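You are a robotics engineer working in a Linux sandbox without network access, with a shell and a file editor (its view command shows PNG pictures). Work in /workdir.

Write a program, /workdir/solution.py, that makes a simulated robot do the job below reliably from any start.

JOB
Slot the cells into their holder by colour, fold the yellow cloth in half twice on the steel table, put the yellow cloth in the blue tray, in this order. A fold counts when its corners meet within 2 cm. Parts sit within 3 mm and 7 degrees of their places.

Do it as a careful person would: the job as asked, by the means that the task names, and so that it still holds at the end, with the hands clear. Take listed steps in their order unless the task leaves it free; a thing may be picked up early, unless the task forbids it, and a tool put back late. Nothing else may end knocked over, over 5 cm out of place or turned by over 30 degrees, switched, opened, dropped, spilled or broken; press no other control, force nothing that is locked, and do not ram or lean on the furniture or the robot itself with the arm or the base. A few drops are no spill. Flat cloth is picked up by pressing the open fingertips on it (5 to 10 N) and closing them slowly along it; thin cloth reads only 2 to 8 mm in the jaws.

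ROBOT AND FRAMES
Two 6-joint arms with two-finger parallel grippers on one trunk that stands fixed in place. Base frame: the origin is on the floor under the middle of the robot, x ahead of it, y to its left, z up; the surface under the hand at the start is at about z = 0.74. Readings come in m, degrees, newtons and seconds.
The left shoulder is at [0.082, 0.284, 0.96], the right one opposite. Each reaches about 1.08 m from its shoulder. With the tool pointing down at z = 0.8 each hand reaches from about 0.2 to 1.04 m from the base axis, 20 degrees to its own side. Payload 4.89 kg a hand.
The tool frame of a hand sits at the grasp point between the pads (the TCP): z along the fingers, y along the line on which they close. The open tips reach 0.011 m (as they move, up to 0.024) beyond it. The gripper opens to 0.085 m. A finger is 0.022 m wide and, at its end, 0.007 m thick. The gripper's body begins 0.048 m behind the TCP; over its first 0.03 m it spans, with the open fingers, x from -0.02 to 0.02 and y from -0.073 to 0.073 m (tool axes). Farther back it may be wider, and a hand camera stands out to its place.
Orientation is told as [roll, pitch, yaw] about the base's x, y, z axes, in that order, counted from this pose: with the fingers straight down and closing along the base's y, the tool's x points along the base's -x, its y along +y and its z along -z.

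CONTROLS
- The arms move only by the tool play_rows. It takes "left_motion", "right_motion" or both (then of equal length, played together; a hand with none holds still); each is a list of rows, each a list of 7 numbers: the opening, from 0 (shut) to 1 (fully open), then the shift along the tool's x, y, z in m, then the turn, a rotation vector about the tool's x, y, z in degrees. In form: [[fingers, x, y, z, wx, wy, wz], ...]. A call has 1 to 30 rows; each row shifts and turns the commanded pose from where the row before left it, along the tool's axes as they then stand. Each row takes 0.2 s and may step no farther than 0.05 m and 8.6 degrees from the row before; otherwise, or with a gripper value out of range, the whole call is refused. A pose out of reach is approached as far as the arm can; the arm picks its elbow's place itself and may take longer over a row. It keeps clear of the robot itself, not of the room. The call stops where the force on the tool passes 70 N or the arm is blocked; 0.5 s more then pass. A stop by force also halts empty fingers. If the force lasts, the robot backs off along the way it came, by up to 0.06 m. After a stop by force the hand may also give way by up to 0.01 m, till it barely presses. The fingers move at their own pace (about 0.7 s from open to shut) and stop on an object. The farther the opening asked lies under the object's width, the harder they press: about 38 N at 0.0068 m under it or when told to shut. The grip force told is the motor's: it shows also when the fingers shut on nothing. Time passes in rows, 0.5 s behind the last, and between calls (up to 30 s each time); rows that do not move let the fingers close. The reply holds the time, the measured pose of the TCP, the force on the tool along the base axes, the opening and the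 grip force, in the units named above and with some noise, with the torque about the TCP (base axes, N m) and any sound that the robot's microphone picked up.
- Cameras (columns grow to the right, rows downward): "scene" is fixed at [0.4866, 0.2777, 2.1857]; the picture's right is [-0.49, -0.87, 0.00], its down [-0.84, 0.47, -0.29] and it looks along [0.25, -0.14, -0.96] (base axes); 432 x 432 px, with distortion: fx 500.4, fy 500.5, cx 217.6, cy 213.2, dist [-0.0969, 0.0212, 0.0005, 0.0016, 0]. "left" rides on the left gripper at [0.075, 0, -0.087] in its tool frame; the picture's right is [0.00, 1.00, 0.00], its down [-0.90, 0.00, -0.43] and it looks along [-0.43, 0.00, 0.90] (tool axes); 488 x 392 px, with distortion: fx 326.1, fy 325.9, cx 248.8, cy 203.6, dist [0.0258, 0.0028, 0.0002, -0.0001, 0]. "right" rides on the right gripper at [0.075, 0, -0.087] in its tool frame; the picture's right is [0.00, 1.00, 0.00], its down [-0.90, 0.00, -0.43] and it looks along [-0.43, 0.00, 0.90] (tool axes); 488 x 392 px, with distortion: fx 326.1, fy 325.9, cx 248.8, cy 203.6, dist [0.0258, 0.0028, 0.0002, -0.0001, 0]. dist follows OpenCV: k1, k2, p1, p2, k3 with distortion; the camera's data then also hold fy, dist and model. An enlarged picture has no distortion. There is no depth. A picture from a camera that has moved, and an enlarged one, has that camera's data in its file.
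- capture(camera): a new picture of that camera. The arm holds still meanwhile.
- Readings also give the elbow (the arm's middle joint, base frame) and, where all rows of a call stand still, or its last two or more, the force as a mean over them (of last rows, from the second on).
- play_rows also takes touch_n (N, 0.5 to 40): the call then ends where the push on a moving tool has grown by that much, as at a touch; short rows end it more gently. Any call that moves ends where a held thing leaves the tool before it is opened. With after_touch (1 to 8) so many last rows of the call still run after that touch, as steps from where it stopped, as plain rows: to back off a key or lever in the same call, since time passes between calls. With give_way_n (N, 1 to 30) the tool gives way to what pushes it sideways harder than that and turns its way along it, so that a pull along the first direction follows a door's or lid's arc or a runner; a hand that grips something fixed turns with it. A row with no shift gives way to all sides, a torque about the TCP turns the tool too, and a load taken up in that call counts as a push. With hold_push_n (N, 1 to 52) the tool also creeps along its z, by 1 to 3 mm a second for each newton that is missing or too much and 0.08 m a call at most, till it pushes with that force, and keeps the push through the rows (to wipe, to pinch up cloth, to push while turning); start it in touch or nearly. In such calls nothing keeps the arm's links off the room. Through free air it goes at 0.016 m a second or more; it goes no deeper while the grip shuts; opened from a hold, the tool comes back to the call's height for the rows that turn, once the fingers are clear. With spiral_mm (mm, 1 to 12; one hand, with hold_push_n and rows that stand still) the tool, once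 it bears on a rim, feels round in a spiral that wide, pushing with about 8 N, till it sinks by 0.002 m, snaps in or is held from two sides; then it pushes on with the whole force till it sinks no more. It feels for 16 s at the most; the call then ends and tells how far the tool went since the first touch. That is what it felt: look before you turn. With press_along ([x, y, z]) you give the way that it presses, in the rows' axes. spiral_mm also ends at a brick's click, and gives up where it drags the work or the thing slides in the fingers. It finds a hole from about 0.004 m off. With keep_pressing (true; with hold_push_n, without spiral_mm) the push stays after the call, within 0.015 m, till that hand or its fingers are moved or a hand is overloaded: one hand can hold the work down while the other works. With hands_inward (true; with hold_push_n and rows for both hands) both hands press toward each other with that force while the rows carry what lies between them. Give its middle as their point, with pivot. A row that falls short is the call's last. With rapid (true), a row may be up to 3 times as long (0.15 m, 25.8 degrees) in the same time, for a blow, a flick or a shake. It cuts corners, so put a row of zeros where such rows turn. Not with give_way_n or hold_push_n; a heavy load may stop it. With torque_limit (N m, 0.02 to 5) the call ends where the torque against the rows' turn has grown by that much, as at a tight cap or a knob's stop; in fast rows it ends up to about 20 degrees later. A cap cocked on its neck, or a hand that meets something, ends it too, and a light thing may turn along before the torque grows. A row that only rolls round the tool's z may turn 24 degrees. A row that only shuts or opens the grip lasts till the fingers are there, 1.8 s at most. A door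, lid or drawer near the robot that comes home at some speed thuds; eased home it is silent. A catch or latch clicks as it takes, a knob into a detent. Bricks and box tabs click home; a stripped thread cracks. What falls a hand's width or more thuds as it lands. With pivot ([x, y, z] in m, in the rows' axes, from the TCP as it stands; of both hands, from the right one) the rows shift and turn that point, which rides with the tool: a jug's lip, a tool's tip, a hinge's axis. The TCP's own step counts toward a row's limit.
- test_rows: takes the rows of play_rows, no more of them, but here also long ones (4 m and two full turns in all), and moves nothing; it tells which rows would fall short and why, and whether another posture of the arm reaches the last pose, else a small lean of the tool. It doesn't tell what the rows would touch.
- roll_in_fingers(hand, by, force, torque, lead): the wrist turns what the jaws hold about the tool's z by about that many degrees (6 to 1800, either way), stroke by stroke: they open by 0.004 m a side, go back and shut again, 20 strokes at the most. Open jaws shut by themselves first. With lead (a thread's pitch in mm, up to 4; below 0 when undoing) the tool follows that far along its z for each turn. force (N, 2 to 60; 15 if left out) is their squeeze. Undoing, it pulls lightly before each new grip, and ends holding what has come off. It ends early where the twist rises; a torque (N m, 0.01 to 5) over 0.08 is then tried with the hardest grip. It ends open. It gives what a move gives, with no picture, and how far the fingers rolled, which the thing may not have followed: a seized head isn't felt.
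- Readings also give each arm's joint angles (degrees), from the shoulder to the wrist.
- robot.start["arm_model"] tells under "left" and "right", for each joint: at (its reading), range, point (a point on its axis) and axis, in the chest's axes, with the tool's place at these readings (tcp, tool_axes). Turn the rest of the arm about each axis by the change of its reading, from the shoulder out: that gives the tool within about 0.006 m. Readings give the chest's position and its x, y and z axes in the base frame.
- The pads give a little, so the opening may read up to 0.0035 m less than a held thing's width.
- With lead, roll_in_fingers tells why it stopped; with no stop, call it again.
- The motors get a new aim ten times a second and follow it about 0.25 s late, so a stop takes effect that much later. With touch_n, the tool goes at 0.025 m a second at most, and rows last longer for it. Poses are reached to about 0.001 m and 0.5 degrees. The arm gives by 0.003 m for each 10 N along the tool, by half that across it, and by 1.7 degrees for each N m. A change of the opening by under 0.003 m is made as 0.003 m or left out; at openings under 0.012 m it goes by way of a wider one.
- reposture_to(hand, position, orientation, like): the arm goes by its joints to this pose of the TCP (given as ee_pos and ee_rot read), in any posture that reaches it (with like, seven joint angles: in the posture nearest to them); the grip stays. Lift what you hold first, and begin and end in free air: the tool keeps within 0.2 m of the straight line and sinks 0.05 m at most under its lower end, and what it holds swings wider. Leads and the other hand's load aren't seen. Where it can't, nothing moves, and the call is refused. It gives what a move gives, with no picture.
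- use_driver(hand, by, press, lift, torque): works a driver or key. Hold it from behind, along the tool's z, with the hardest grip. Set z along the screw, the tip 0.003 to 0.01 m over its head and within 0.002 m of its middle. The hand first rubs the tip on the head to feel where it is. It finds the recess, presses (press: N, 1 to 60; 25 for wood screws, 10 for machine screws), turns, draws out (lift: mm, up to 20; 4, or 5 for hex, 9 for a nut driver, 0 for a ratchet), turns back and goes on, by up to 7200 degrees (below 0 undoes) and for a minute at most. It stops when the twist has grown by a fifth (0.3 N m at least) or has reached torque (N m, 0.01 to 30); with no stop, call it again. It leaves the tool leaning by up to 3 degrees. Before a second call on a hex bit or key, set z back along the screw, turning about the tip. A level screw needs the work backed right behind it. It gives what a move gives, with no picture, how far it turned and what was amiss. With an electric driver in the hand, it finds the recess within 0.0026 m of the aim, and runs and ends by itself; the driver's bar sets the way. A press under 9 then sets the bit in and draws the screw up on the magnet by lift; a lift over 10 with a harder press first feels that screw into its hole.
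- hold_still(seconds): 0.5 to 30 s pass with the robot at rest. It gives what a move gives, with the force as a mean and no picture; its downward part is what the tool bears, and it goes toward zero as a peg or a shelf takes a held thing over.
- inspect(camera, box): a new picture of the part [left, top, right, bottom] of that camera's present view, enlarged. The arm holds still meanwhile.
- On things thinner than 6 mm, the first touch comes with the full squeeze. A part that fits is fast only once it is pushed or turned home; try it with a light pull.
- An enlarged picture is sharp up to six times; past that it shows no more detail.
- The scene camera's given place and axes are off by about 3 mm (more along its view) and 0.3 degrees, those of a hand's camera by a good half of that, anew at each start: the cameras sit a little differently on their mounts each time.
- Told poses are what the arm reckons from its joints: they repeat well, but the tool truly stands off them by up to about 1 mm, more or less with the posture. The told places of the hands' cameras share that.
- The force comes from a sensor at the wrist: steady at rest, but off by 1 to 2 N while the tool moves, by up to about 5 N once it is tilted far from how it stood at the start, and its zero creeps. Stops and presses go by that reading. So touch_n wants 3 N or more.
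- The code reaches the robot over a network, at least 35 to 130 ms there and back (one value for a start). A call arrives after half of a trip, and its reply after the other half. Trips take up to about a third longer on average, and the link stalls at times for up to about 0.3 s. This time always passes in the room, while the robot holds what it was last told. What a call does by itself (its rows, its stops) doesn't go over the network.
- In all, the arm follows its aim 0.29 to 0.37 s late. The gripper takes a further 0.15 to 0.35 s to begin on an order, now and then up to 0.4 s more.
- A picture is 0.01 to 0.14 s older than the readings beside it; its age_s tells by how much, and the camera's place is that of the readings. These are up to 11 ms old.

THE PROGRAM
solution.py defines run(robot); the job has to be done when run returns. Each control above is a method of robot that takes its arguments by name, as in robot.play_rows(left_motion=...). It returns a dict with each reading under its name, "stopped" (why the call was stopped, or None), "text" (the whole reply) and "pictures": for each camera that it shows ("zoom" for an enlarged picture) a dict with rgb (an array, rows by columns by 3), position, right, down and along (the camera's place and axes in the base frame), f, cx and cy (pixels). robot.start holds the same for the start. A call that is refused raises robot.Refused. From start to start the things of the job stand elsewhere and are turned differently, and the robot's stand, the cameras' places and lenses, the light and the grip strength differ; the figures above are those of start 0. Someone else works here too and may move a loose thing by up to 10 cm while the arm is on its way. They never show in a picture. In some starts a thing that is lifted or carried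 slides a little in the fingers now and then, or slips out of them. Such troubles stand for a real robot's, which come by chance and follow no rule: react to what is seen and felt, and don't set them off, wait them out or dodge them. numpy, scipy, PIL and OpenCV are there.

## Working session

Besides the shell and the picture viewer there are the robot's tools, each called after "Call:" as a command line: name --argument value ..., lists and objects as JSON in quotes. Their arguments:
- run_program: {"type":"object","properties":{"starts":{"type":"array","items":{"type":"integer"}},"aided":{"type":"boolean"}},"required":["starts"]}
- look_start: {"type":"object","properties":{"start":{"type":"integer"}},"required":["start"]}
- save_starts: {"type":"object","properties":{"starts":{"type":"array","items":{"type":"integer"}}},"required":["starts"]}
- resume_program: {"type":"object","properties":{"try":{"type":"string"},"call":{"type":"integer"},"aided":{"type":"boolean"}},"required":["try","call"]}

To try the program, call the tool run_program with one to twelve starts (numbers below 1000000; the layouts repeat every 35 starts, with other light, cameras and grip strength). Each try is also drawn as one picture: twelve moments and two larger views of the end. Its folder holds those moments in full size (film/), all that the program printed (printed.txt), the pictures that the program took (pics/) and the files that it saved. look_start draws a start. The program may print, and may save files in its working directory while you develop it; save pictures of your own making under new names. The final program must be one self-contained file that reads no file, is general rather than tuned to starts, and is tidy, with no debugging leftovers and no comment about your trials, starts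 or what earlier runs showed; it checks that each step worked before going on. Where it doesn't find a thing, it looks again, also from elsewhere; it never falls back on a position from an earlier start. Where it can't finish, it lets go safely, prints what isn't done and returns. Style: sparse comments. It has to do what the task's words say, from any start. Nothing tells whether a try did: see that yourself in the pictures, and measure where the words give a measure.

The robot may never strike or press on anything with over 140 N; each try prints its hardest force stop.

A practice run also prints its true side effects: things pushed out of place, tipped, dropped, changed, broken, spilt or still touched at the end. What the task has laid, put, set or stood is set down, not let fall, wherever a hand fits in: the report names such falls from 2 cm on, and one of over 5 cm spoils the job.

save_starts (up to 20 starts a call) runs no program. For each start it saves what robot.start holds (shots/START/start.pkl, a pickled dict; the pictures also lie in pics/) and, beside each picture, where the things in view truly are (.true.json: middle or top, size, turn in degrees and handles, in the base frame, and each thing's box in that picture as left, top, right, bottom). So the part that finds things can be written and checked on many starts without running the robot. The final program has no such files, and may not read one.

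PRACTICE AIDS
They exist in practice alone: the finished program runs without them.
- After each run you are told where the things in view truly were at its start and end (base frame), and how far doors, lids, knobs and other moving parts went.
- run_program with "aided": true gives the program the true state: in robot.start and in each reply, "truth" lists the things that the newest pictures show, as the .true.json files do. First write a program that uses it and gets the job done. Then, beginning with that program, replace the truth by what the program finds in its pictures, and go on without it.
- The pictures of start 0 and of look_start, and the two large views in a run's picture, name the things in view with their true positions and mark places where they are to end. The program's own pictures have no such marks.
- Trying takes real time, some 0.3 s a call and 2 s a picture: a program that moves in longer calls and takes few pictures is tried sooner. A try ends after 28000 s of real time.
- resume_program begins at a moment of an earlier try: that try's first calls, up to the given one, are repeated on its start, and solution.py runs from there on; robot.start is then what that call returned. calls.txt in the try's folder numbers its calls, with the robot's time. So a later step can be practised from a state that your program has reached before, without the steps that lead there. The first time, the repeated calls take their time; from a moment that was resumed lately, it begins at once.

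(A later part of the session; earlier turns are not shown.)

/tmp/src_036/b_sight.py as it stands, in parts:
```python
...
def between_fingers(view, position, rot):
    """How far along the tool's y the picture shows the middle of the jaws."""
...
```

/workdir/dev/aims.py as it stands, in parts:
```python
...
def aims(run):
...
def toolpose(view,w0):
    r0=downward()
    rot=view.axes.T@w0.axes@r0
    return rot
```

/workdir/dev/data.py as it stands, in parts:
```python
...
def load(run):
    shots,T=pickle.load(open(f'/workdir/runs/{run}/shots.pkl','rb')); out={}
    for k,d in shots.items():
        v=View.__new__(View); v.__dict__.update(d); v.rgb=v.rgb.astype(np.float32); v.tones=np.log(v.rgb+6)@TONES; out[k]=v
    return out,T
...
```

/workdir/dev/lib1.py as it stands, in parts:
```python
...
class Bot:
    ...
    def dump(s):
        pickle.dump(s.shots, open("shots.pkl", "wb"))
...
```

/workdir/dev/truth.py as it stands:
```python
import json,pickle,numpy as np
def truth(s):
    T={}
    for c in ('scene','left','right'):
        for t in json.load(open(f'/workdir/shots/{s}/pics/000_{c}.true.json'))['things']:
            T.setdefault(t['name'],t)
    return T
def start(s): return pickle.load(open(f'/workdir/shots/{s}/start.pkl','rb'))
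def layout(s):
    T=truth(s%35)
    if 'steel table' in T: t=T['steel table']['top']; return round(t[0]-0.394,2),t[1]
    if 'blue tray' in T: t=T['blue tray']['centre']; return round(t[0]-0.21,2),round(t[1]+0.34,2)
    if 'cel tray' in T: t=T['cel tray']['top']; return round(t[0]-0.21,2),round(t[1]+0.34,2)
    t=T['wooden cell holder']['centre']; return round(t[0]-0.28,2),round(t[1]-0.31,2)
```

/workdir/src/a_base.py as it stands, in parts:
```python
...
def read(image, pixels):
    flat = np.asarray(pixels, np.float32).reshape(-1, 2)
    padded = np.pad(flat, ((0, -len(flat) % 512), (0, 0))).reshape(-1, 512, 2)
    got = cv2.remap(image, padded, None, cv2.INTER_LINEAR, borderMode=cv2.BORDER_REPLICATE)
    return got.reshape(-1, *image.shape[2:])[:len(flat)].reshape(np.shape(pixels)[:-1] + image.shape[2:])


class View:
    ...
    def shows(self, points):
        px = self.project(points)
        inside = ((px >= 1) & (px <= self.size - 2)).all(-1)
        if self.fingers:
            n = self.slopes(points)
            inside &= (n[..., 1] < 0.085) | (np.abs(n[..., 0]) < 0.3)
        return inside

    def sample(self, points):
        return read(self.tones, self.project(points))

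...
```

```bash
cd /workdir && cat src/e_outline.py src/z_run.py && cat dev/x3.py dev/full.py dev/v.sh dev/resume.py dev/dbg.py dev/aims.py
```

```text
# ---------------------------------------------------------------- the cloth's outline

SIZE = 0.315


class Outline:
    """The cloth's rim as points a millimetre apart, counter-clockwise."""

    def __init__(self, points):
        if cv2.contourArea(points, True) < 0:
            points = points[::-1]
        points = ndimage.gaussian_filter1d(points.astype(float), 1.2, 0, mode="wrap")
        points = np.vstack([points, points[:1]])
        run = np.r_[0, np.cumsum(np.linalg.norm(np.diff(points, axis=0), axis=1))]
        self.points = np.stack([np.interp(np.arange(0, run[-1], 0.001), run, axis) for axis in points.T], 1)
        self.area = cv2.contourArea(np.float32(self.points))
        self.middle, self.size, self.yaw = bounds(self.points)

    def __getitem__(self, index):
        return self.points[np.asarray(index) % len(self.points)]

    def stretch(self, start, end):
        return self[np.arange(start, start + (end - start) % len(self.points) + 1)]

    def depth(self, xy):
        return cv2.pointPolygonTest(np.float32(self.points), (float(xy[0]), float(xy[1])), True)

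    def farthest(self, direction):
        return int(np.argmax(self.points @ direction))

    def inward(self, index):
        return across(unit(self[index + 25] - self[index - 25]))

    def bend(self, near, far):
        """At each point, the angle between the rim's runs before and after it."""
        i = np.arange(len(self.points))
        before, after = self[i - near] - self[i - far], self[i + far] - self[i + near]
        return wrap(np.degrees(np.arctan2(*after.T[::-1]) - np.arctan2(*before.T[::-1])))

    def corners(self):
        """Sharp square tips, each with a mark from 0 to 1 for how like a corner it is."""
        close, wide = self.bend(2, 9), self.bend(4, 34)
        sharp = self.bend(0, 8) + self.bend(0, 24)
        tips = np.flatnonzero((sharp == ndimage.maximum_filter1d(sharp, 35, mode="wrap")) & (sharp > 75))
        marks = np.exp(-((wide - 95) / 36) ** 2) * (0.35 + 0.65 * np.exp(-((close - 88) / 32) ** 2))
        return [(i, marks[i]) for i in tips]

    def hems(self):
        """Pairs of tips that could end one edge of the cloth, the likeliest first."""
        pairs = []
        for (a, first), (b, second) in itertools.permutations(self.corners(), 2):
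            rim = self.stretch(a, b)
            length, chord = len(rim) / 1000, np.linalg.norm(rim[-1] - rim[0])
            if chord > 0.13 and length < 1.15 * SIZE:
                hollow = cv2.contourArea(cv2.convexHull(np.float32(rim))) - cv2.contourArea(np.float32(rim))
                fit = np.exp(-((length - 0.95 * SIZE) / 0.09) ** 2 - hollow / length / 0.008)
                handy = 1 + 0.5 * abs(rim[0] - rim[-1])[1] / chord
                pairs.append(((first + 0.05) * (second + 0.05) * fit * handy, a, b))
        return [pair[1:] for pair in sorted(pairs, reverse=True)]

    def side(self, start, end, trim=0.15):
        """The line through the rim between two points: a point on it, its direction and its worst wave."""
        rim = self.stretch(start, end)
        rim = rim[int(trim * len(rim)):int((1 - trim) * len(rim)) + 1]
        way = np.linalg.svd(rim - rim.mean(0), full_matrices=False)[2][0]
        way = way * np.sign(way @ (rim[-1] - rim[0]))
        return rim.mean(0), way, np.abs((rim - rim.mean(0)) @ across(way)).max()

    def is_oblong(self, short, long):
        """Whether it is a clean rectangle of about these sizes."""
        excess = np.sort(self.size) - [short, long]
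        return bool((excess > [-0.014, -0.04]).all() and (excess < 0.016).all() and self.area > 0.88 * self.size.prod())

    def quad(self, yaw):
        """Where its fitted sides cross: near left, near right, far right and far left, as seen along the yaw."""
        tips = [self.farthest(heading(yaw + 135 + 90 * k)) for k in range(4)]
        lines = [self.side(tips[k - 1], tips[k], 0.12) for k in range(4)]
        return np.array([p + u * ((q - p) @ across(v)) / (u @ across(v))
                         for (p, u, _), (q, v, _) in zip(lines, lines[1:] + lines[:1])])

    def halfway(self):
        """If it lies flat to beyond its middle: the middles of the side edges, and the way away from the robot."""
        ends = [self.farthest(heading(self.yaw + 180 - 45 * SIDE[h])) for h in HANDS]
        length = np.linalg.norm(self[ends[0]] - self[ends[1]])
        run = int(650 * SIZE)
        lines = self.side(*ends, 0.04), self.side(ends[0] - run, ends[0], 0.05), self.side(ends[1], ends[1] + run, 0.05)
        ahead = across(lines[0][1])
        square = all(abs(line[1] @ lines[0][1]) < 0.06 for line in lines[1:])
        note("  halfway", length, [round(l[2], 4) for l in lines], [round(l[1] @ lines[0][1], 3) for l in lines[1:]], self.area / SIZE ** 2)  #dbg
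        if abs(length - SIZE) > 0.012 or not square or max(line[2] for line in lines) > 0.005 or self.area < 0.72 * SIZE ** 2:
            return None, None
        starts = [self[end] + ahead * ((lines[0][0] - self[end]) @ ahead) / 2 for end in ends]
        middles = [p + way * (SIZE / 2 + (start - p) @ ahead) / (way @ ahead) for (p, way, _), start in zip(lines[1:], starts)]
        return dict(zip(HANDS, middles)), ahead


def run(robot):
    arms = Arms(robot)
    bench = Bench(arms)
    cloth = Cloth(arms, bench)
    undone = "the cells are not all slotted, and the cloth is neither folded nor in the tray"
    try:
        bench.explore()
        Cells(arms, bench).slot_all(cloth)
        undone = "the cloth is not lying folded in the tray"
        cloth.fold_and_stow()
        print("Done.")
    except Trouble as trouble:
        print(f"Not done: {undone} ({trouble}).")
    for hand in HANDS:
        bench.withdraw(hand)

def corner_grips(self, outline, index, hand, facing):
    b = bearing(outline.inward(index)); sign = SIDE[hand] * (1 if facing == 0 else -1)
    u = heading(b + sign * SKEW)
    xy = outline[index] + (PINCH / 2 + DEPTH) * u + ASIDE * heading(b + sign * (SKEW - 90))
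    for final in (-90 * SIDE[hand], 90 * SIDE[hand]):
        yaw = final + wrap(bearing(u) - facing)
        rolls = [self.arms.joints(hand, at(xy, self.bench.top), downward(angle))[2] for angle in (yaw, final)]
        if self.can_pinch(hand, xy, yaw) and abs(rolls[0] - rolls[1]) < 170:
            yield xy, yaw, final
Cloth.corner_grips = corner_grips

def run(robot):
    global PINCH
    arms, bench = resumed(robot, *LAYOUT)
    c = Cloth(arms, bench)
    c.middle = np.array([LAYOUT[0] + 0.18, LAYOUT[1] - 0.05])
    PINCH = WIDE
    try:
        c.spread(c.look())
        PINCH = 0.045
        c.first_fold(c.look())
        c.look()
    except Trouble as t:
        note("TROUBLE", t); arms.look("right"); note("END", true_corners(c))
    print("".join(l[:30] + l[l.find("TRUE"):] if "TRUE" in l else l[:100].rstrip() + "\n" for l in open("log.txt") if " spread " not in l and " first " not in l))

def run(robot):
    arms = Arms(robot)
    bench = Bench(arms)
    cloth = Cloth(arms, bench)
    bench.explore()
    try:
        Cells(arms, bench).slot_all(cloth)
    except Trouble as t:
        print("GAVE UP", t)
    note("CELLS DONE")
    try:
        cloth.fold_and_stow()
    except Trouble as t:
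        print("GAVE UP", t)
    arms.look("right")
    note("END", true_corners(cloth))
    for hand in HANDS:
        bench.withdraw(hand)
#!/bin/bash
# v.sh E Y SKEW DEPTH ASIDE WIDE
cd /workdir; echo "LAYOUT=($1,$2); SKEW=$3; DEPTH=$4; ASIDE=$5; WIDE=$6" > /tmp/var.py; ./build.sh dev/resume.py /tmp/var.py dev/${X:-x3}.py


def resumed(robot, E, Y):
    st = dict(robot.start); st["arm_model"] = {'left': {'point': [[0.06, 0.42, 0.0]]}, 'right': {'point': [[0.06, -0.42, 0.0]]}}
    pics = {}
    for h in HANDS:
        rep = robot.capture(camera=h); pics[h] = rep["pictures"][h]; st.update(rep)
    st["pictures"] = pics
    robot.start = st
    arms = Arms(robot); bench = Bench(arms)
    for h in HANDS:
        if st[h + "_gripper_force"] > 10: arms.opening[h] = 0.0
    bench.top, bench.edge = 0.7394, E - 0.010
    bench.tray = np.array([E + 0.207, Y - 0.34]), 0.0
    bench.holder = np.array([E + 0.279, Y + 0.31, 0.7654]), 0.0
    return arms, bench
def truth_of(arms, name="yellow cloth"):
    return next((t for t in arms.state.get("truth") or [] if t["name"] == name), None)


import time
np.set_printoptions(precision=4, suppress=True, linewidth=250, legacy="1.25")
CALLS = [0, 0.0]
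_call = Arms.call
def _counted(self, name, **args):
    reply = _call(self, name, **args)
    CALLS[0] += 1; CALLS[1] = reply.get("time", CALLS[1])
    return reply
Arms.call = _counted
def note(*a):
    with open("log.txt", "a") as f:
        print(f"[{CALLS[0]} {CALLS[1]:.0f}]", *[round(float(x), 4) if isinstance(x, float) else x for x in a], file=f)
def true_corners(c):
    for t in c.arms.state.get("truth") or []:
        if t["name"] == "yellow cloth":
            return "TRUE " + str(((np.array(t["own_corners"]) - [c.bench.edge, 0, 0.74]) * 1000).round().astype(int).tolist()).replace(" ", "")
    return ""
import glob,os,cv2,json,re,pickle
exec(open('dev/reach.py').read())
def pic(f):
    d=json.load(open(f.replace('.png','.json'))); d['rgb']=cv2.imread(f)[...,::-1]; return d
def aims(run):
    for d in sorted(glob.glob(f'runs/{run}_*')):
        w0=View(pic(d+'/pics/000_left.png'))
        p0=None
        zs=sorted(glob.glob(d+'/pics/*zoom.png'),key=lambda f:int(os.path.basename(f).split('_')[0]))
        calls=[l.split() for l in open(d+'/calls.txt')]
        insp=[int(c[0]) for c in calls if c[-1]=='inspect']
        by=dict(zip(insp,zs))
        for l in open(d+'/log.txt'):
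            w=l.split()
            if len(w)>3 and w[2]=='held':
                n=int(w[0][1:]); yield d[5:],n,View(pic(by[n])),w0,[float(x) for x in w[3:]]
def toolpose(view,w0):
    r0=downward()
    rot=view.axes.T@w0.axes@r0
    return rot
```

```bash
cd /workdir && cat src/f_cloth.py
```

```text
# ---------------------------------------------------------------- folding the cloth

PINCH = 0.045
OVERHANG = 0.025
INSET = 0.02


class Cloth:
    """Hand places are given from the table's edge (x) and its top (z)."""

    def __init__(self, arms, bench):
        self.arms, self.bench = arms, bench
        self.middle = None
        self.folds = 0
        self.crease = 0.0
        self.doubted = False
        self.spreads = 0
        self.spoilt = []

    def lane(self, half):
        """The y nearest the robot's middle where this half width fits between the tray and the holder."""
        low, high = self.bench.tray[0][1] + 0.113 + half, self.bench.holder[0][1] - HOLDER[1] / 2 - half
        return float(np.clip(0, low, high)) if low < high else (low + high) / 2

    def fold_and_stow(self):
        self.find()
        self.bench.feel_edge(self.bench.tray[0][1] + 0.1)
        for _ in range(16):
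            try:
                outline = self.look()
                if self.folds == 2 and outline.is_oblong(SIZE / 2, SIZE / 2):
                    if self.stow(outline):
                        return
                elif self.folds == 1 and outline.is_oblong(SIZE / 2, SIZE):
                    self.second_fold(outline)
                else:
                    self.folds = 0
                    if not (self.first_fold(outline) or self.spread(outline) or self.bring_near(outline)):
                        self.shake_out(outline)
            except Trouble as trouble:
                print("Trying the cloth again:", trouble)
                note("TROUBLE", trouble)  #dbg
                self.let_go()
        raise Trouble("the cloth is not folded and in the tray")

    def find(self):
        bench = self.bench
        for shift in ((0, -0.1, 0), (-0.1, 0, 0.08)):
            views = bench.overview(shift)
            bench.tray = find_tray(views, bench.top) or bench.tray
            found = outlines(vote(views, ROOM, bench.top, is_cloth), ROOM, opening=0.012)
            if found:
                self.middle = bounds(found[0])[0]
                return
        raise Trouble("the cloth is not in sight")

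    def seen_in(self, view, middle, reach, rise=0.002):
        grid = Grid(middle - reach, middle + reach, 0.001)
        found = outlines(vote([view], grid, self.bench.top + rise, is_cloth), grid, 0.002, 0.002)
        return Outline(found[0]) if found and cv2.contourArea(found[0]) > 0.001 else None

    def look(self, distance=0.5):
        bench = self.bench
        self.arms.move({"left": (*bench.parked("left"), OPEN)})
        for _ in range(4):
            view = bench.view_of("right", at(self.middle, bench.top), distance, -10)
            outline = self.seen_in(view, self.middle, 0.3)
            if outline is None:
                self.find()
                continue
            aimed, self.middle = self.middle, outline.middle
            note("look", outline.middle - [bench.edge, 0], outline.size, outline.yaw, outline.area / outline.size.prod(), true_corners(self))  #dbg
            if np.linalg.norm(aimed - outline.middle) < 0.05:
                return outline
        raise Trouble("the cloth is not in sight")

    def make_room(self, hand):
        if hand == "left":
            self.arms.move({"right": self.bench.parked("right")})

    def holding(self):
        return [h for h in HANDS if self.arms.opening[h] == 0 and self.arms.width(h) > 0.0006]

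    def require(self, *hands):
        note("  widths", [self.arms.width(h) for h in hands])  #dbg
        if not set(hands) <= set(self.holding()):
            raise Trouble("it is not in the fingers")

    def pair(self, x, y, z, half, rots, yaw=0.0, opening=None):
        """Both hands side by side, their fingertips about the given middle."""
        middle, aside = np.array([self.bench.edge + x, y, self.bench.top + z]), at(heading(yaw + 90), 0.0) * half
        more = () if opening is None else (opening,)
        return {h: by_tips(middle + SIDE[h] * aside, turn("z", yaw) @ rots[h]) + more for h in HANDS}

    def pinch(self, outline, spots):
        """Each spot is a place and a hand's yaw."""
        arms, top = self.arms, self.bench.top

        def over(z):
            return {h: (*by_tips(at(xy, top + z), downward(yaw)), PINCH) for h, (xy, yaw) in spots.items()}

        arms.move(over(0.14), over(0.075), roughly=True)
        hand, (xy, _) = next(iter(spots.items()))
        near = Grid(xy - 0.02, xy + 0.02, 0.002).xy.reshape(-1, 2)
        expected = [outline.depth(p) > 0 for p in near]
        agreed = np.mean(is_cloth(arms.look(hand).sample(at(near, top + 0.002))) == expected)
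        note("  agreed", agreed)  #dbg
        self.doubted = agreed < 0.7 and not self.doubted
        if self.doubted:
            raise Trouble("it has moved")
        self.spoilt += [xy for xy, _ in spots.values()]
        arms.move(over(0.015))
        arms.move(over(0.002), step=0.005, touch_n=6)
        rows = [[f * PINCH / OPEN] + [0.0] * 6 for f in (1, *np.linspace(1, 0, 8), 0, 0)]
        arms.call("play_rows", **{h + "_motion": rows for h in spots}, hold_push_n=7)
        arms.opening.update({h: 0.0 for h in spots})
        self.require(*spots)
        return over

    def can_press(self, hand, xy, yaw, width=PINCH):
        """Whether the fingertips reach the spot and keep off the table's edge, the holder and the tray's rim."""
        bench = self.bench
        tips = xy + np.outer(np.linspace(-1, 1, 5) * (width / 2 + 0.007), heading(yaw + 90))
        clear = all(tip[0] > bench.edge - 0.002 and not 0.09 < np.abs(tip - bench.tray[0]).max() < 0.125
                    and not bench.on_holder(at(tip, bench.top), 0.013) for tip in tips)
        return clear and self.arms.reaches(hand, *by_tips(at(xy, bench.top), downward(yaw), width), spare=0.003)

    def can_pinch(self, hand, xy, yaw):
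        return self.can_press(hand, xy, yaw) and sum(np.linalg.norm(xy - old) < 0.012 for old in self.spoilt) < 2

    def corner_grips(self, outline, index, hand, facing):
        """Pinches along the corner's bisector, each with the yaw that turns the bisector to the facing."""
        inward = outline.inward(index)
        xy = outline[index] + (PINCH / 2 + 0.002) * inward
        for final in (-90 * SIDE[hand], 90 * SIDE[hand]):
            yaw = final + wrap(bearing(inward) - facing)
            rolls = [self.arms.joints(hand, at(xy, self.bench.top), downward(angle))[2] for angle in (yaw, final)]
            if self.can_pinch(hand, xy, yaw) and abs(rolls[0] - rolls[1]) < 170:
                yield xy, yaw, final

    def hem_grips(self, outline):
        for ends in outline.hems():
            facing = 180 * (outline[ends[0]][1] < outline[ends[1]][1])
            choices = [self.corner_grips(outline, i, h, facing) for h, i in zip(HANDS, ends[::-1] if facing else ends)]
            for left, right in itertools.product(*choices):
                grips, gap = dict(zip(HANDS, (left, right))), left[0] - right[0]
                low = {h: (at(xy, 0.0), downward(yaw)) for h, (xy, yaw, _) in grips.items()}
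                half = min(0.11, np.linalg.norm(gap) / 2 + 0.015)
                high = self.pair(0.06, 0, 0, half, {h: downward(grips[h][2]) for h in HANDS})
                if abs(bearing(gap) - 90) < 65 and self.arms.apart(low) and self.arms.apart(high):
                    return grips, half
        return None, 0

    def spread(self, outline):
        """Takes two neighbouring corners, pulls their edge taut and draws the cloth over the table's edge."""
        arms, bench, y = self.arms, self.bench, self.lane(0.175)
        grips, half = self.hem_grips(outline)
        note("spread", grips, [(outline[i].round(3), round(m, 2)) for i, m in outline.corners()])  #dbg
        if not grips or self.spreads == 3:
            return False
        self.pinch(outline, {h: grip[:2] for h, grip in grips.items()})
        level = {h: downward(grip[2]) for h, grip in grips.items()}
        leaning = {h: turn("y", -20) @ rot for h, rot in level.items()}
        arms.move({h: (arms.pose(h)[0] + 0.06 * UP, None) for h in HANDS}, step=0.02, roughly=True)
        high = self.pair(0.06, y, 0.335, self.stretch(half), level)
        if not arms.apart(high):
            raise Trouble("the two pinches are too close together")
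        arms.move(high, step=0.035, roughly=True)
        self.require(*HANDS)
        far = 0.28 if min(map(arms.width, HANDS)) > 0.0017 else 0.3
        self.spreads, self.spoilt = self.spreads + 1, []
        half = self.stretch(SIZE / 2 - 0.005)
        arms.move(self.pair(-0.05, y, 0.34, half, level), self.pair(-0.05, y, 0.18, half, level),
                  {**self.pair(0.13, y, 0.085, half, leaning), "step": 0.03},
                  {**self.pair(far, y, 0.018, half, leaning), "step": 0.03}, roughly=True)
        self.require(*HANDS)
        arms.move({**{h: (None, None, 0.04) for h in HANDS}, "rows": 3}, self.pair(far, y, 0.12, half, leaning),
                  self.pair(0.15, y, 0.25, 0.2, level), roughly=True)
        self.middle = np.array([bench.edge + 0.16, y])
        return True

    def draw(self, outline, shift, angle=0.0):
        """Slides it as it lies, by the broadest part that a hand can press on."""
        spots = Grid(outline.middle - 0.15, outline.middle + 0.15, 0.01).xy.reshape(-1, 2)
        for xy, hand in itertools.product(sorted(spots, key=outline.depth, reverse=True), HANDS[::-1]):
            end = outline.middle + shift + turn("z", angle)[:2, :2] @ (xy - outline.middle)
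            yaw = 90 - angle / 2
            if outline.depth(xy) > 0.02 and self.can_press(hand, xy, yaw, OPEN) and self.can_press(hand, end, yaw + angle, OPEN):
                self.slide(hand, xy, yaw, end, angle)
                self.bench.withdraw(hand)
                self.middle, self.spoilt = outline.middle + shift, []
                return True
        return False

    def draw_aside(self, shift):
        with contextlib.suppress(Trouble):
            self.find()
            self.draw(self.look(), shift)
        self.bench.withdraw("right")

    def bring_near(self, outline):
        """Slides it to where both hands reach it, with its likeliest edge turned to the robot."""
        shift = np.array([self.bench.edge + 0.16, self.lane(0.175)]) - outline.middle
        angle = next((wrap(90 - bearing(outline[a] - outline[b]), 180) for a, b in outline.hems()), 0.0)
        in_tray = np.abs(outline.middle - self.bench.tray[0]).max() < 0.15
        note("bring", shift, angle)  #dbg
        return (np.linalg.norm(shift) > 0.04 or abs(angle) > 30) and not in_tray and self.draw(outline, shift, angle)

    def shake_out(self, outline):
        """Lifts it by one tip, or else anywhere on its rim, and lays it down afresh."""
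        tips = [i for i, _ in sorted(outline.corners(), key=lambda tip: -tip[1])]
        for index in (*tips, *range(0, len(outline.points), 30)):
            xy, yaw = outline[index] + (PINCH / 2 + 0.002) * outline.inward(index), wrap(bearing(outline.inward(index)) + 90, 180)
            hand = "left" if xy[1] > 0 else "right"
            if self.can_pinch(hand, xy, yaw):
                break
        else:
            raise Trouble("it cannot be reached")
        note("shake", hand, xy, yaw)  #dbg
        self.make_room(hand)
        self.pinch(outline, {hand: (xy, yaw)})
        self.lay_down([hand])
        self.spreads, self.spoilt = 0, []
        self.bench.withdraw(hand)

    def stretch(self, most):
        """Parts the hands till the edge between them is taut; gives half their distance."""
        arms = self.arms
        for _ in range(24):
            gap = at(arms.pose("left")[0] - arms.pose("right")[0], 0.0)
            half, pull = np.linalg.norm(gap) / 2, (arms.force("right") - arms.force("left")) @ unit(gap) / 2
            if pull > 2.0 or half > most:
                break
            gain = (0.006 if pull < 0.7 else 0.002) * unit(gap)
            arms.move({h: (arms.pose(h)[0] + SIDE[h] * gain, None) for h in HANDS}, roughly=True)
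        note("  stretch", 2 * half, pull)  #dbg
        return min(half, most)

    def first_fold(self, outline):
        """Lifts it by the middles of two sides, so that it hangs double, and lays it down again."""
        arms, y = self.arms, self.lane(0.175)
        middles, ahead = outline.halfway()
        if not middles:
            return False
        spots = {h: (middles[h] - SIDE[h] * 0.016 * across(ahead), bearing(ahead) - 90 * SIDE[h]) for h in HANDS}
        note("first", spots)  #dbg
        if not all(self.can_pinch(h, *spot) for h, spot in spots.items()):
            return False
        over = self.pinch(outline, spots)
        rots, half = {h: downward(-90 * SIDE[h]) for h in HANDS}, SIZE / 2 - 0.012

        def lifted(z, step):
            return {**{h: pose[:2] for h, pose in over(z).items()}, "step": step}

        arms.move(lifted(0.035, 0.015), lifted(0.185, 0.03), self.pair(-0.03, y, 0.19, half, rots), step=0.035, roughly=True)
        self.require(*HANDS)
        arms.move(*[self.pair(x, y, z, half, rots) for x, z in ((-0.03, 0.1), (0.09, 0.04), (0.18, 0.008))], step=0.025)
        self.require(*HANDS)
        arms.move({**{h: (None, None, 0.021) for h in HANDS}, "rows": 3},
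                  {**self.pair(0.18, y, 0.11, half, rots), "step": 0.03}, self.pair(0.15, y, 0.25, 0.2, rots), roughly=True)
        self.folds, self.spreads, self.spoilt, self.middle = 1, 0, [], np.array([self.bench.edge + 0.11, y])
        return True

    def slide(self, hand, start, yaw, end, angle):
        """Presses the open fingertips on the cloth and moves it bodily."""
        arms, z = self.arms, self.bench.top
        note("slide", hand, start, yaw, end, angle)  #dbg
        self.make_room(hand)
        arms.move({hand: (at(start, z + 0.13), downward(yaw), OPEN)}, {hand: (at(start, z + 0.07), None)}, roughly=True)
        arms.move({hand: (at(start, z + 0.017), None)}, step=0.005, touch_n=4)
        arms.move({hand: (None, None), "rows": 3}, hold_push_n=4)
        arms.move({hand: (at(end, arms.pose(hand)[0][2]), downward(yaw + angle * 1.02))}, step=0.015, swing=5, hold_push_n=4)
        arms.move({hand: (at(end, z + 0.07), None)}, step=0.03, roughly=True)
        self.middle, self.crease = np.array(end), self.crease + angle

    def scoop(self, spots):
        """Brings a finger under the overhanging cloth and shuts the other one on it; a spot is a y and a rotation."""
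        arms, bench = self.arms, self.bench

        def under(x, z, width, opening):
            way = {}
            for h, (y, rot) in spots.items():
                lower = np.array([bench.edge - 0.002 - 0.011 * abs(rot[0, 0]) + x, y, bench.top + z])
                way[h] = (*by_tips(lower + rot[:, 1] * np.sign(rot[2, 1]) * width / 2, rot, width), opening)
            return way

        arms.move({h: ([bench.edge - 0.04, y + 0.09 * SIDE[h] * (len(spots) - 1), bench.top + 0.21],
                       downward(-90 * np.sign(rot[1, 0])), 0.05) for h, (y, rot) in spots.items()})
        arms.move(under(-0.05, 0.04, 0.05, 0.05), under(-0.035, -0.025, 0.05, 0.05))
        arms.move({**under(-0.003, -0.025, 0.05, 0.05), "step": 0.02}, {**under(0, -0.015, 0.05, 0.05), "step": 0.01},
                  {**under(0, 0.002, 0.05, 0.05), "step": 0.01})
        note("  under", [arms.force(h) for h in spots])  #dbg
        widths = np.linspace(0.05, 0, 8)
        arms.move(*[under(0, 0.002, max(a, 0.003), b) for a, b in zip(widths, [*widths[1:], 0])], rest=2)
        self.require(*spots)

    def overhang(self, outline, yaw, length, y):
        """Slides the side that faces against the yaw over the table's edge; gives the ends of that side."""
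        edge = self.bench.edge
        for tries in range(4):
            quad = outline.quad(yaw)
            sides = quad[[3, 2]] - quad[:2]
            yaw = bearing(sides.sum(0))
            if tries == 0 and quad[:, 0].min() > edge:
                length = np.linalg.norm(sides, axis=1)[:, None]
            ends = quad[[3, 2]] - length * heading(yaw)
            note("  ends", ends - [edge, 0], yaw, np.ravel(length))  #dbg
            off = ends[:, 0] - edge + OVERHANG
            if abs(off.mean()) < 0.005 and np.abs(off).max() < 0.009 and abs(ends[:, 1].mean() - y) < 0.025 and abs(yaw) < 3:
                return ends
            half = np.mean(length) / 2
            self.slide("right", ends.mean(0) + half * heading(yaw), yaw / 2, [edge - OVERHANG + half, y], -yaw)
            outline, yaw = self.look(0.25 + 1.2 * half), 0.0
            if not outline.is_oblong(SIZE / 2, 2 * half):
                raise Trouble("it has lost its shape")
        raise Trouble("it does not slide into place")

    def second_fold(self, outline):
        """Turns the strip till one end overhangs, clamps that end and lays it back on the other."""
        arms, bench = self.arms, self.bench
        ends = self.overhang(outline, outline.yaw - 90 * (outline.size[1] > outline.size[0]), SIZE, self.lane(0.185))
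        y, over, width = ends[:, 1].mean(), bench.edge - ends[:, 0], ends[0, 1] - ends[1, 1]
        half = width / 2 - INSET

        def both(x, z, dip, y=y, **more):
            return self.pair(x, y, z, half, {h: forward(h, dip, toe=15) for h in HANDS}, **more)

        note("fold", y, over)  #dbg
        self.scoop({h: (y + SIDE[h] * half, forward(h, 26, toe=15)) for h in HANDS})
        arms.move(both(0.01, 0.06, 45), both(0.04, 0.2, 70), both(0.01, 0.31, 90), both(-0.04, 0.31, 90), step=0.03)
        self.require(*HANDS)
        arms.move(both(-0.04, 0.2, 90), both(0.11, 0.13, 80), both(0.305, 0.05, 60), step=0.025)
        arms.move(both(0.21, 0.09, 60), both(0.1, 0.055, 70), step=0.02, rest=1)
        self.require(*HANDS)
        for z in (0.035, 0.018):
            corners = np.array([self.lower_corner(h, np.array([bench.edge + 0.04, y + SIDE[h] * width / 2])) for h in HANDS])
            hem = unit(corners[1] - corners[0])
            tips = corners + over[:, None] * across(hem) + 0.0025 * hem
            yaw = bearing(tips[0] - tips[1]) - 90
            x, y = tips.mean(0) - [bench.edge, 0]
            note("  corners", corners - [bench.edge, 0], yaw, x, y, true_corners(self))  #dbg
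            if abs(yaw) > 25 or abs(np.linalg.norm(corners[0] - corners[1]) - width) > 0.02:
                raise Trouble("its lower half does not lie flat")
            arms.move(both(x + (z - 0.018), z, 70, y, yaw=yaw), step=0.012, rest=1)
        arms.look("right"); note("  down", true_corners(self))  #dbg
        arms.move(*[both(x, z, 70, y, yaw=yaw, opening=w) for w in (0.017, 0.034, 0.051, 0.068)], rest=2)
        arms.look("right"); note("  opened", true_corners(self))  #dbg
        arms.move({**both(x - 0.005, 0.06, 70, y, yaw=yaw), "step": 0.02},
                  {h: ([bench.edge, y + SIDE[h] * 0.2, bench.top + 0.21], downward(-90 * SIDE[h]), OPEN) for h in HANDS})
        self.folds, self.crease, self.middle = 2, yaw, corners.mean(0) + SIZE / 4 * heading(yaw)

    def lower_corner(self, hand, expected):
        outline = self.seen_in(self.arms.look(hand, fingers=False), expected, 0.09)
        if outline is None:
            raise Trouble("its lower half is not in sight")
        return outline[outline.farthest(heading(180 - 45 * SIDE[hand]))]

    def stow(self, outline):
        """Clamps the middle of the last crease and draws the cloth over the tray's rim."""
        arms, bench = self.arms, self.bench
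        if np.abs(outline.middle - bench.tray[0]).max() < 0.11:
            return self.settle(outline)
        yaw = self.crease + 180 + wrap(outline.yaw - self.crease, 90)
        x, y = self.overhang(outline, wrap(yaw), SIZE / 2, self.lane(0.125)).mean(0)

        def held(xy, z, dip, yaw, *opening):
            return {"right": by_tips(at(xy, bench.top + z), forward("left", dip, yaw)) + opening}

        self.scoop({"right": (y, forward("left", 26))})
        arms.move(*[held([bench.edge + x, y], z, dip, 0) for x, z, dip in ((0.01, 0.05, 45), (0.04, 0.13, 70), (0.06, 0.18, 90))],
                  step=0.025)
        self.require("right")
        middle, yaw = self.sight_tray(lambda xy: held(xy - [0.05, 0], 0.33, 90, 90))

        def along(s, z, dip, *opening):
            return held(middle + s * heading(yaw + 90), z, dip, yaw + 90, *opening)

        end = bench.edge - x + 0.006 - SIZE / 4
        arms.move(along(0.27, 0.2, 75), along(0.27, 0.15, 75), step=0.03, roughly=True)
        arms.move(along(0.2, 0.12, 75), along(0.1, 0.08, 75), along(0, 0.05, 70), along(end, 0.02, 70), step=0.02, roughly=True)
        self.require("right")
        arms.look("right"); note("  down", true_corners(self))  #dbg
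        arms.move(*[along(end, 0.02, 70, w) for w in (0.017, 0.034, 0.051, 0.064)], rest=2)
        arms.move({**along(end, 0.07, 70), "step": 0.015}, {"right": (at(middle - [0.08, 0], bench.top + 0.22), downward(), OPEN)},
                  roughly=True)
        self.middle = middle
        return False

    def sight_tray(self, over):
        """Looks from above till the tray shows where it is expected."""
        bench = self.bench
        for shift in ((0, 0), (0, 0), (-0.08, 0), (0.08, 0), (0, 0)):
            self.arms.move(over(bench.tray[0] + shift), step=0.03, rest=1, roughly=True)
            aimed, tray = bench.tray[0] + shift, find_tray([self.arms.look("right", fingers=False)], bench.top)
            note("  tray", tray, bench.tray, true_corners(self))  #dbg
            bench.tray = tray or bench.tray
            if tray and np.linalg.norm(tray[0] - aimed) < 0.03:
                return tray
        raise Trouble("the tray is not in sight")

    def settle(self, outline):
        """Whether the cloth lies clear of the tray's rim; if not, slides it to the middle."""
        middle, yaw = self.bench.tray
        note("settle", np.abs((outline.points - middle) @ turn("z", yaw)[:2, :2]).max())  #dbg
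        if np.abs((outline.points - middle) @ turn("z", yaw)[:2, :2]).max() < 0.106:
            return True
        self.slide("right", outline.middle, outline.yaw, middle, wrap(yaw - outline.yaw, 90))
        return False

    def let_go(self):
        """Lays down on the table whatever the hands still hold and takes them away."""
        arms, bench = self.arms, self.bench
        held = [h for h in self.holding() if arms.pose(h)[0][2] > bench.top + 0.07]
        for hand in HANDS:
            if hand not in held:
                bench.withdraw(hand)
        if held:
            with contextlib.suppress(Trouble):
                self.lay_down(held)
            for hand in held:
                bench.withdraw(hand)

    def lay_down(self, hands):
        arms, bench, y = self.arms, self.bench, self.lane(0.175)
        now = {h: arms.pose(h) for h in hands}
        if len(hands) == 2:
            shift = y - np.mean([now[h][0][1] for h in hands])
            path = [{h: ([bench.edge + x, now[h][0][1] + shift, bench.top + z], None) for h in hands}
                    for x, z in ((0.03, 0.35), (0.22, 0.04))]
        else:
            s, hang = SIDE[hands[0]], (0.45, 0.36, 0.18)[self.folds]
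            path = [{hands[0]: ([bench.edge + x, y + s * aside * hang, bench.top + 0.03 + z * hang], downward())}
                    for x, aside, z in ((0.09, -0.1, 1), (0.09, 0.2, 0.5), (0.07, 0.55, 0))]
        arms.move({h: (at(now[h][0], path[0][h][0][2]), None) for h in hands}, *path, step=0.03, roughly=True)
        self.middle = np.array([bench.edge + 0.12, y])
```

```bash
cd /workdir && cat dev/reach.py dev/ed.py dev/sumup.py && ls runs | tail -30 && cat start0/pics/000_left.json && head -5 runs/039_start51/calls.txt && ls runs/039_start51 runs/039_start51/pics | head -30
```

```text
import sys; sys.path.insert(0,'/workdir')
exec(open('dev/truth.py').read())
src=''.join(open(f'src/{f}').read() for f in ('a_base.py','b_sight.py','c_bench.py','d_cells.py','e_outline.py','f_cloth.py'))
exec(src)
def note(*a): pass
class R: pass
r=R(); r.start=start(0); A=Arms(r)
def slack(h,p,rot): return round(1000*A.joints(h,np.array(p,float),rot)[0])
def edit(path):
    global s,P
    P=path; s=open(path).read()
def save(): open(P,'w').write(s)
def rep(a,b):
    global s
    assert s.count(a)==1,(s.count(a),a)
    s=s.replace(a,b)
def between(a,b,new):
    global s
    i=s.index(a); j=s.index(b,i) if b else len(s)
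    s=s[:i]+new+s[j:]
import sys,glob,re,numpy as np,itertools
for d in sorted(glob.glob(f'/workdir/runs/{sys.argv[1]}_*'),key=lambda d:int(d.split('start')[-1])):
    t=open(d+'/log.txt').read().replace('\n','')
    L=re.split(r'(?=\[\d+ \d+\] )',t)
    ev=[]
    for l in L:
        m=re.match(r'\[(\d+) (\d+)\] +(\S+)(.*)',l)
        if not m: continue
        k=m.group(3)
        if k in('TROUBLE','SHORT'): ev.append(f'{k[0]}@{m.group(1)}:'+m.group(4)[:38])
        elif k in('spread','first','fold','shake','settle','SLID','PUSH','SPIRAL'): ev.append(k+('-' if m.group(4).startswith(' None') else ''))
        elif k=='CELLS': ev.append(f'CELLS@{m.group(1)}/{m.group(2)}s')
        elif k=='END':
            c=re.search(r'TRUE (.*)',l)
            g=''
            if c:
                P=np.array(eval(c.group(1))); g=round(max(np.linalg.norm(a-b) for a,b in itertools.combinations(P,2)))
            ev.append(f'END {m.group(2)}s gap {g}')
    print(d.split('/')[-1],' | '.join(ev)); p=open(d+'/printed.txt').read()
    for l in p.splitlines():
        if 'GAVE' in l or 'Not done' in l or 'Error' in l: print('    ',l)
036_start33
036_start4
036_start6
036_start9
037_start21
038_start0
038_start19
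038_start2
038_start20
038_start21
038_start24
038_start26
038_start3
038_start34
038_start4
038_start5
038_start6
039_start36
039_start42
039_start43
039_start47
039_start48
039_start49
039_start50
039_start51
039_start52
039_start57
039_start58
039_start62
040_start50
{"position": [0.6002, 0.3827, 1.1723], "right": [-0.0006, 1.0, 0.0003], "down": [0.903, 0.0005, 0.4297], "along": [0.4297, 0.0005, -0.903], "f": 326.1, "cx": 248.8, "cy": 203.6, "fy": 325.9, "dist": [0.0258, 0.0028, 0.0002, -0.0001, 0], "model": "radial", "age_s": 0.057}1 1.6 s play_rows
2 1.6 s capture
3 1.7 s capture
4 4.4 s play_rows
5 4.5 s capture
runs/039_start51:
calls.txt
film
film.png
log.txt
pics
printed.txt
solution.py

runs/039_start51/pics:
000_left.json
000_left.png
000_right.json
000_right.png
000_scene.json
000_scene.png
002_left.json
002_left.png
003_right.json
003_right.png
005_left.json
005_left.png
006_right.json
006_right.png
009_left.json
009_left.png
010_right.json
010_right.png
018_left.json
018_left.png
```

```bash
cd /workdir && cat > dev/bf.py <<'EOF'
exec(open('dev/aims.py').read())
import sys
items=[]
for run in ('036','038','039'):
    for name,n,view,w0,held in aims(run):
        rot=toolpose(view,w0)
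        pos=view.origin-rot@np.array([0.075,0,-0.088])
        ys=np.arange(-250,251)*0.0001; zs=np.arange(-200,261)*0.0001
        face=np.array([[(0.011,v,z) for v in ys] for z in zs])
        img=view.sample(pos+face@rot.T); sh=view.shows(pos+face@rot.T)
        items.append((name,n,held,img.astype(np.float32),sh,between_fingers(view,pos,rot)))
pickle.dump(items,open('/tmp/bf.pkl','wb'))
print(len(items))
from collections import defaultdict
D=defaultdict(list)
for it in items: D[it[0]].append((round(it[2][0]*1000,1)))
for k,v in D.items(): print(k,v)
EOF
python3 dev/bf.py
```

```text
359
036_start0 [-0.6, -0.7, -0.5, -0.8, -0.9, -0.6, -0.6, -0.3, -1.0, -0.6]
036_start10 [1.8, 1.6, 0.9, 1.4, 1.5, 1.5, 1.4, 1.7, 1.3, 1.3]
036_start11 [-0.9, -0.9, -1.2, -0.7, -0.8, -1.0, -0.8, -0.9, -0.8, -0.9]
036_start18 [1.0, 0.3, 0.9, 0.9, 0.8, 0.9, 0.7, 0.8, 0.7, 0.8]
036_start2 [1.3, 1.3, 1.1, 1.4, 1.2, 1.0, 1.1, 1.5, 1.2, 1.7]
036_start21 [0.4, 0.1, 0.6, 0.2, 0.3, 0.2, 0.1, 0.3, 0.2]
036_start25 [-0.9, -1.1, -0.9, -1.3, -1.1, -0.9, -1.0, -0.7, -1.0, -1.1]
036_start32 [0.6, 1.0, 0.6, 1.1, 0.6, 0.6, 0.5, 0.5, 0.6, 0.8]
036_start33 [2.4, 2.3, 2.1, 2.2, 2.5, 2.2, 2.4, 2.2, 2.1, 1.8]
036_start4 [1.2, 0.8, 0.9, 1.2, 0.9, 1.0, 1.2, 1.1, 1.0, 1.2]
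036_start6 [1.4, 1.4, 1.3, 1.7, 1.6, 1.5, 1.3, 1.6, 1.5, 1.5]
036_start9 [0.5, 0.9, 0.3, 0.5, 0.6, 0.4, 0.9, 0.4, 0.8, 0.3]
038_start0 [-0.7, -0.5, -0.7, -0.7, -0.7, -0.5, -0.6, -0.6, -1.0, -0.8]
038_start19 [1.0, 0.8, 0.8, 1.0, 0.9, 0.9, 0.5, 0.7, 0.9, 0.9]
038_start2 [1.1, 1.4, 1.3, 1.1, 1.1, 1.2, 1.2, 1.2, 1.2, 1.4]
038_start20 [0.8, 0.8, 0.6, 0.7, 0.8, 0.5, 0.7, 0.6, 0.8, 1.0]
038_start21 [0.4, 0.1, 0.3, 0.1, 0.3, 0.2, 0.2, 0.2, 0.2, 0.3]
038_start24 [0.9, 0.9, 1.0, 0.9, 0.6, 0.7, 0.7, 0.7, 0.6, 0.7]
038_start26 [-0.1, -0.6, -0.4, -0.2, -0.6, -0.4, -0.6, -0.5, -0.4, -0.1]
038_start3 [0.9, 1.0, 0.8, 0.8, 0.6, 0.8, 0.8, 1.0, 0.8, 0.9]
038_start34 [-0.3, -0.4, -0.4, -0.6, -0.7, -0.2, -0.6, -0.5, -0.2, -0.4]
038_start4 [1.1, 1.2, 0.9, 0.9, 0.9, 1.0, 1.0, 1.4, 1.0, 1.0]
038_start5 [-1.7, -1.8, -1.8, -1.9, -1.8, -1.7, -1.4, -1.8, -1.7, -1.9]
038_start6 [1.3, 1.6, 1.3, 1.6, 1.1, 1.3, 1.5, 1.6, 1.3, 1.6]
039_start36 [0.3, 0.6, 0.2, 0.2, 0.1, 0.4, 0.2, 0.5, 0.4, 0.3]
039_start42 [0.1, 0.0, 0.2, 0.7, 0.0, 0.2, 0.3, 0.0, 0.0, 0.3]
039_start43 [1.0, 0.3, 0.6, 0.2, 0.4, 0.5, 0.3, 0.5, 0.5, 0.6]
039_start47 [-0.5, -0.5, -0.2, -0.4, -0.7, -0.1, -0.6, -0.6, -0.4, -0.4]
039_start48 [1.5, 1.7, 1.6, 1.5, 1.8, 1.4, 1.8, 1.5, 1.4, 1.6]
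039_start49 [1.3, 1.8, 1.3, 1.5, 1.5, 1.7, 1.3, 1.8, 1.5, 1.5]
039_start50 [0.0, 0.1, 0.1, 0.2, 0.1, 0.3, 0.0, 0.0, -0.1, 0.1]
039_start51 [0.3, -2.9, -3.0, -3.0, -2.8, -3.0, 3.0, -3.0, 3.0, 0.2]
039_start52 [-0.7, -0.5, -0.6, -0.5, -1.0, -0.7, -0.4, -0.5, -0.3, -0.5]
039_start57 [-0.5, -0.8, -0.6, -0.6, -0.9, -0.5, -1.0, -1.0, -0.7, -0.6]
039_start58 [1.3, 1.2, 1.4, 1.0, 1.0, 1.1, 1.0, 1.1, 1.4, 0.9]
039_start62 [-0.8, -1.3, -1.0, -1.1, -1.3, -1.2, -1.2, -1.2, -1.1, -1.0]
```

```bash
cd /workdir && cat > /tmp/show.py <<'EOF'
import pickle,numpy as np,cv2
items=pickle.load(open('/tmp/bf.pkl','rb'))
T=np.array([[1/3,1,0.5],[1/3,-1,0.5],[1/3,0,-1]]); Ti=np.linalg.inv(T)
sel=[i for i in items if i[0]=='039_start51'][:6]+[i for i in items if i[0]=='036_start33'][:3]+[i for i in items if i[0]=='038_start5'][6:9]
ims=[]
for it in sel:
    rgb=np.clip(np.exp(it[3]@Ti)-6,0,255)*it[4][...,None]
    rgb=(255*(rgb/255)**0.6).astype(np.uint8)[::-1,:,::-1].copy()
    for z in (0.005,0.012): cv2.line(rgb,(0,int(260-z*1e4)),(20,int(260-z*1e4)),(0,0,255),1)
    cv2.putText(rgb,f'{it[0]} {it[2][0]*1000:.1f}',(5,15),0,0.5,(0,255,0),1)
    ims.append(cv2.resize(rgb,None,fx=0.75,fy=0.75))
cv2.imwrite('view/a.png',np.vstack([np.hstack(ims[i:i+4]) for i in range(0,12,4)]))
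EOF
python3 /tmp/show.py
```

```text
(no output)
```

View /workdir/view/a.png

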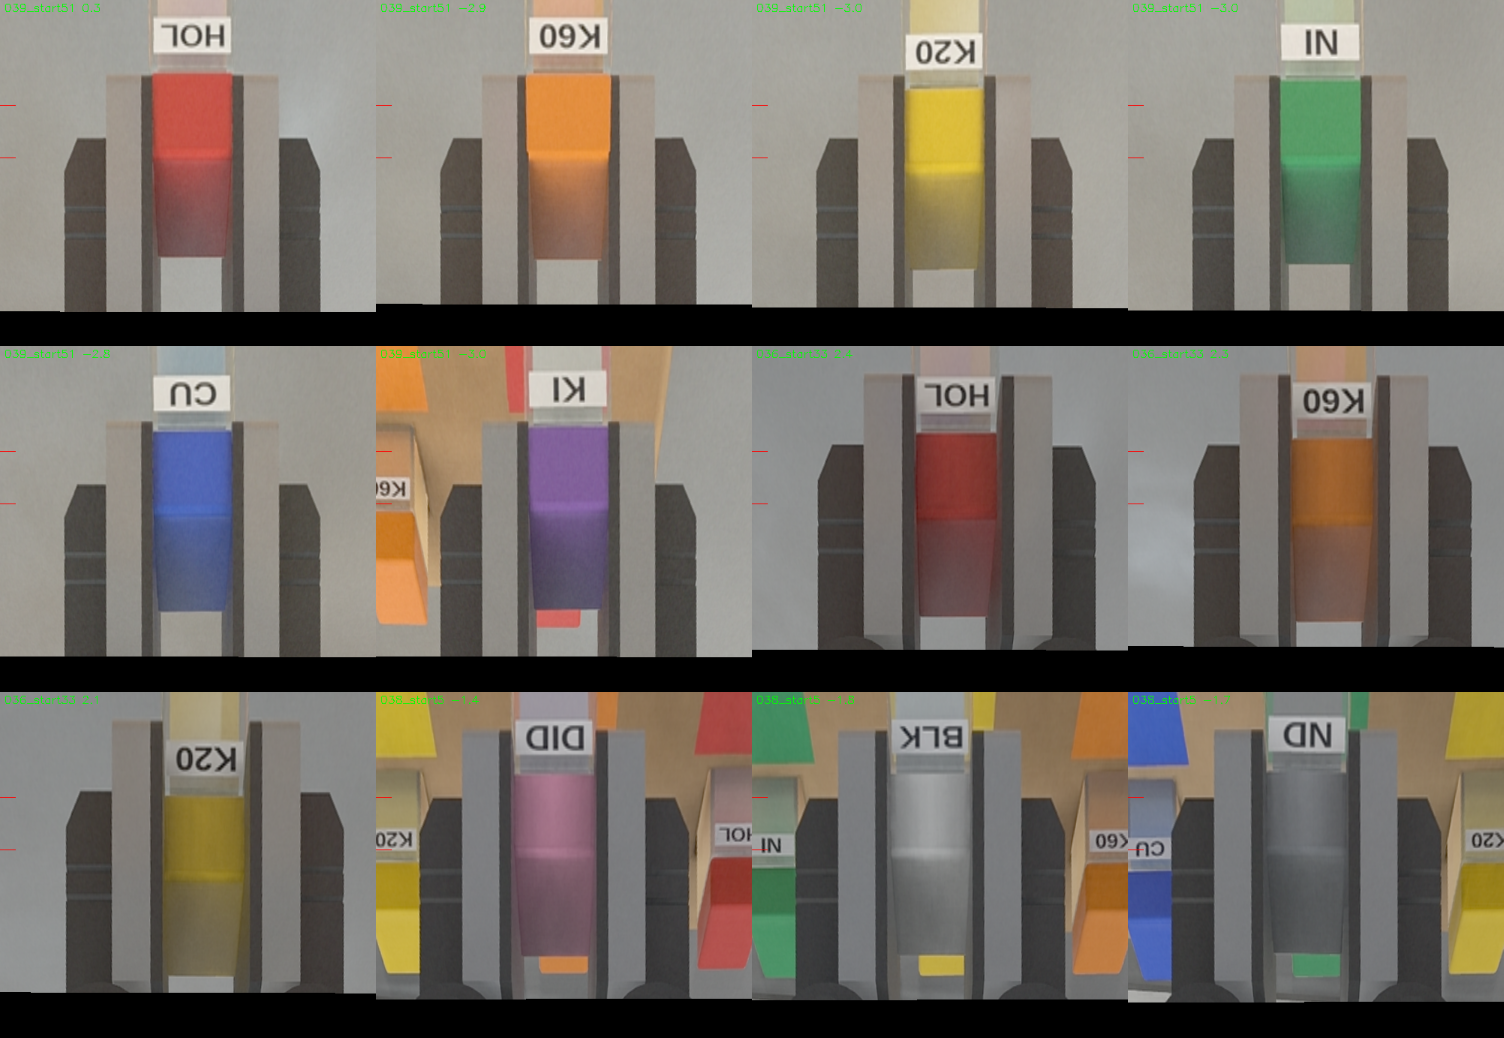

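Call:
save_starts --starts '[36,42,43,47,48,49,50,51,52,57,58,62]'

```text
shots/36: start.pkl, pics/000_scene.true.json, pics/000_right.true.json, pics/000_left.true.json
shots/42: start.pkl, pics/000_scene.true.json, pics/000_right.true.json, pics/000_left.true.json
shots/43: start.pkl, pics/000_scene.true.json, pics/000_right.true.json, pics/000_left.true.json
shots/47: start.pkl, pics/000_scene.true.json, pics/000_right.true.json, pics/000_left.true.json
shots/48: start.pkl, pics/000_scene.true.json, pics/000_right.true.json, pics/000_left.true.json
shots/49: start.pkl, pics/000_scene.true.json, pics/000_right.true.json, pics/000_left.true.json
shots/50: start.pkl, pics/000_scene.true.json, pics/000_right.true.json, pics/000_left.true.json
shots/51: start.pkl, pics/000_scene.true.json, pics/000_right.true.json, pics/000_left.true.json
shots/52: start.pkl, pics/000_scene.true.json, pics/000_right.true.json, pics/000_left.true.json
shots/57: start.pkl, pics/000_scene.true.json, pics/000_right.true.json, pics/000_left.true.json
shots/58: start.pkl, pics/000_scene.true.json, pics/000_right.true.json, pics/000_left.true.json
shots/62: start.pkl, pics/000_scene.true.json, pics/000_right.true.json, pics/000_left.true.json
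```

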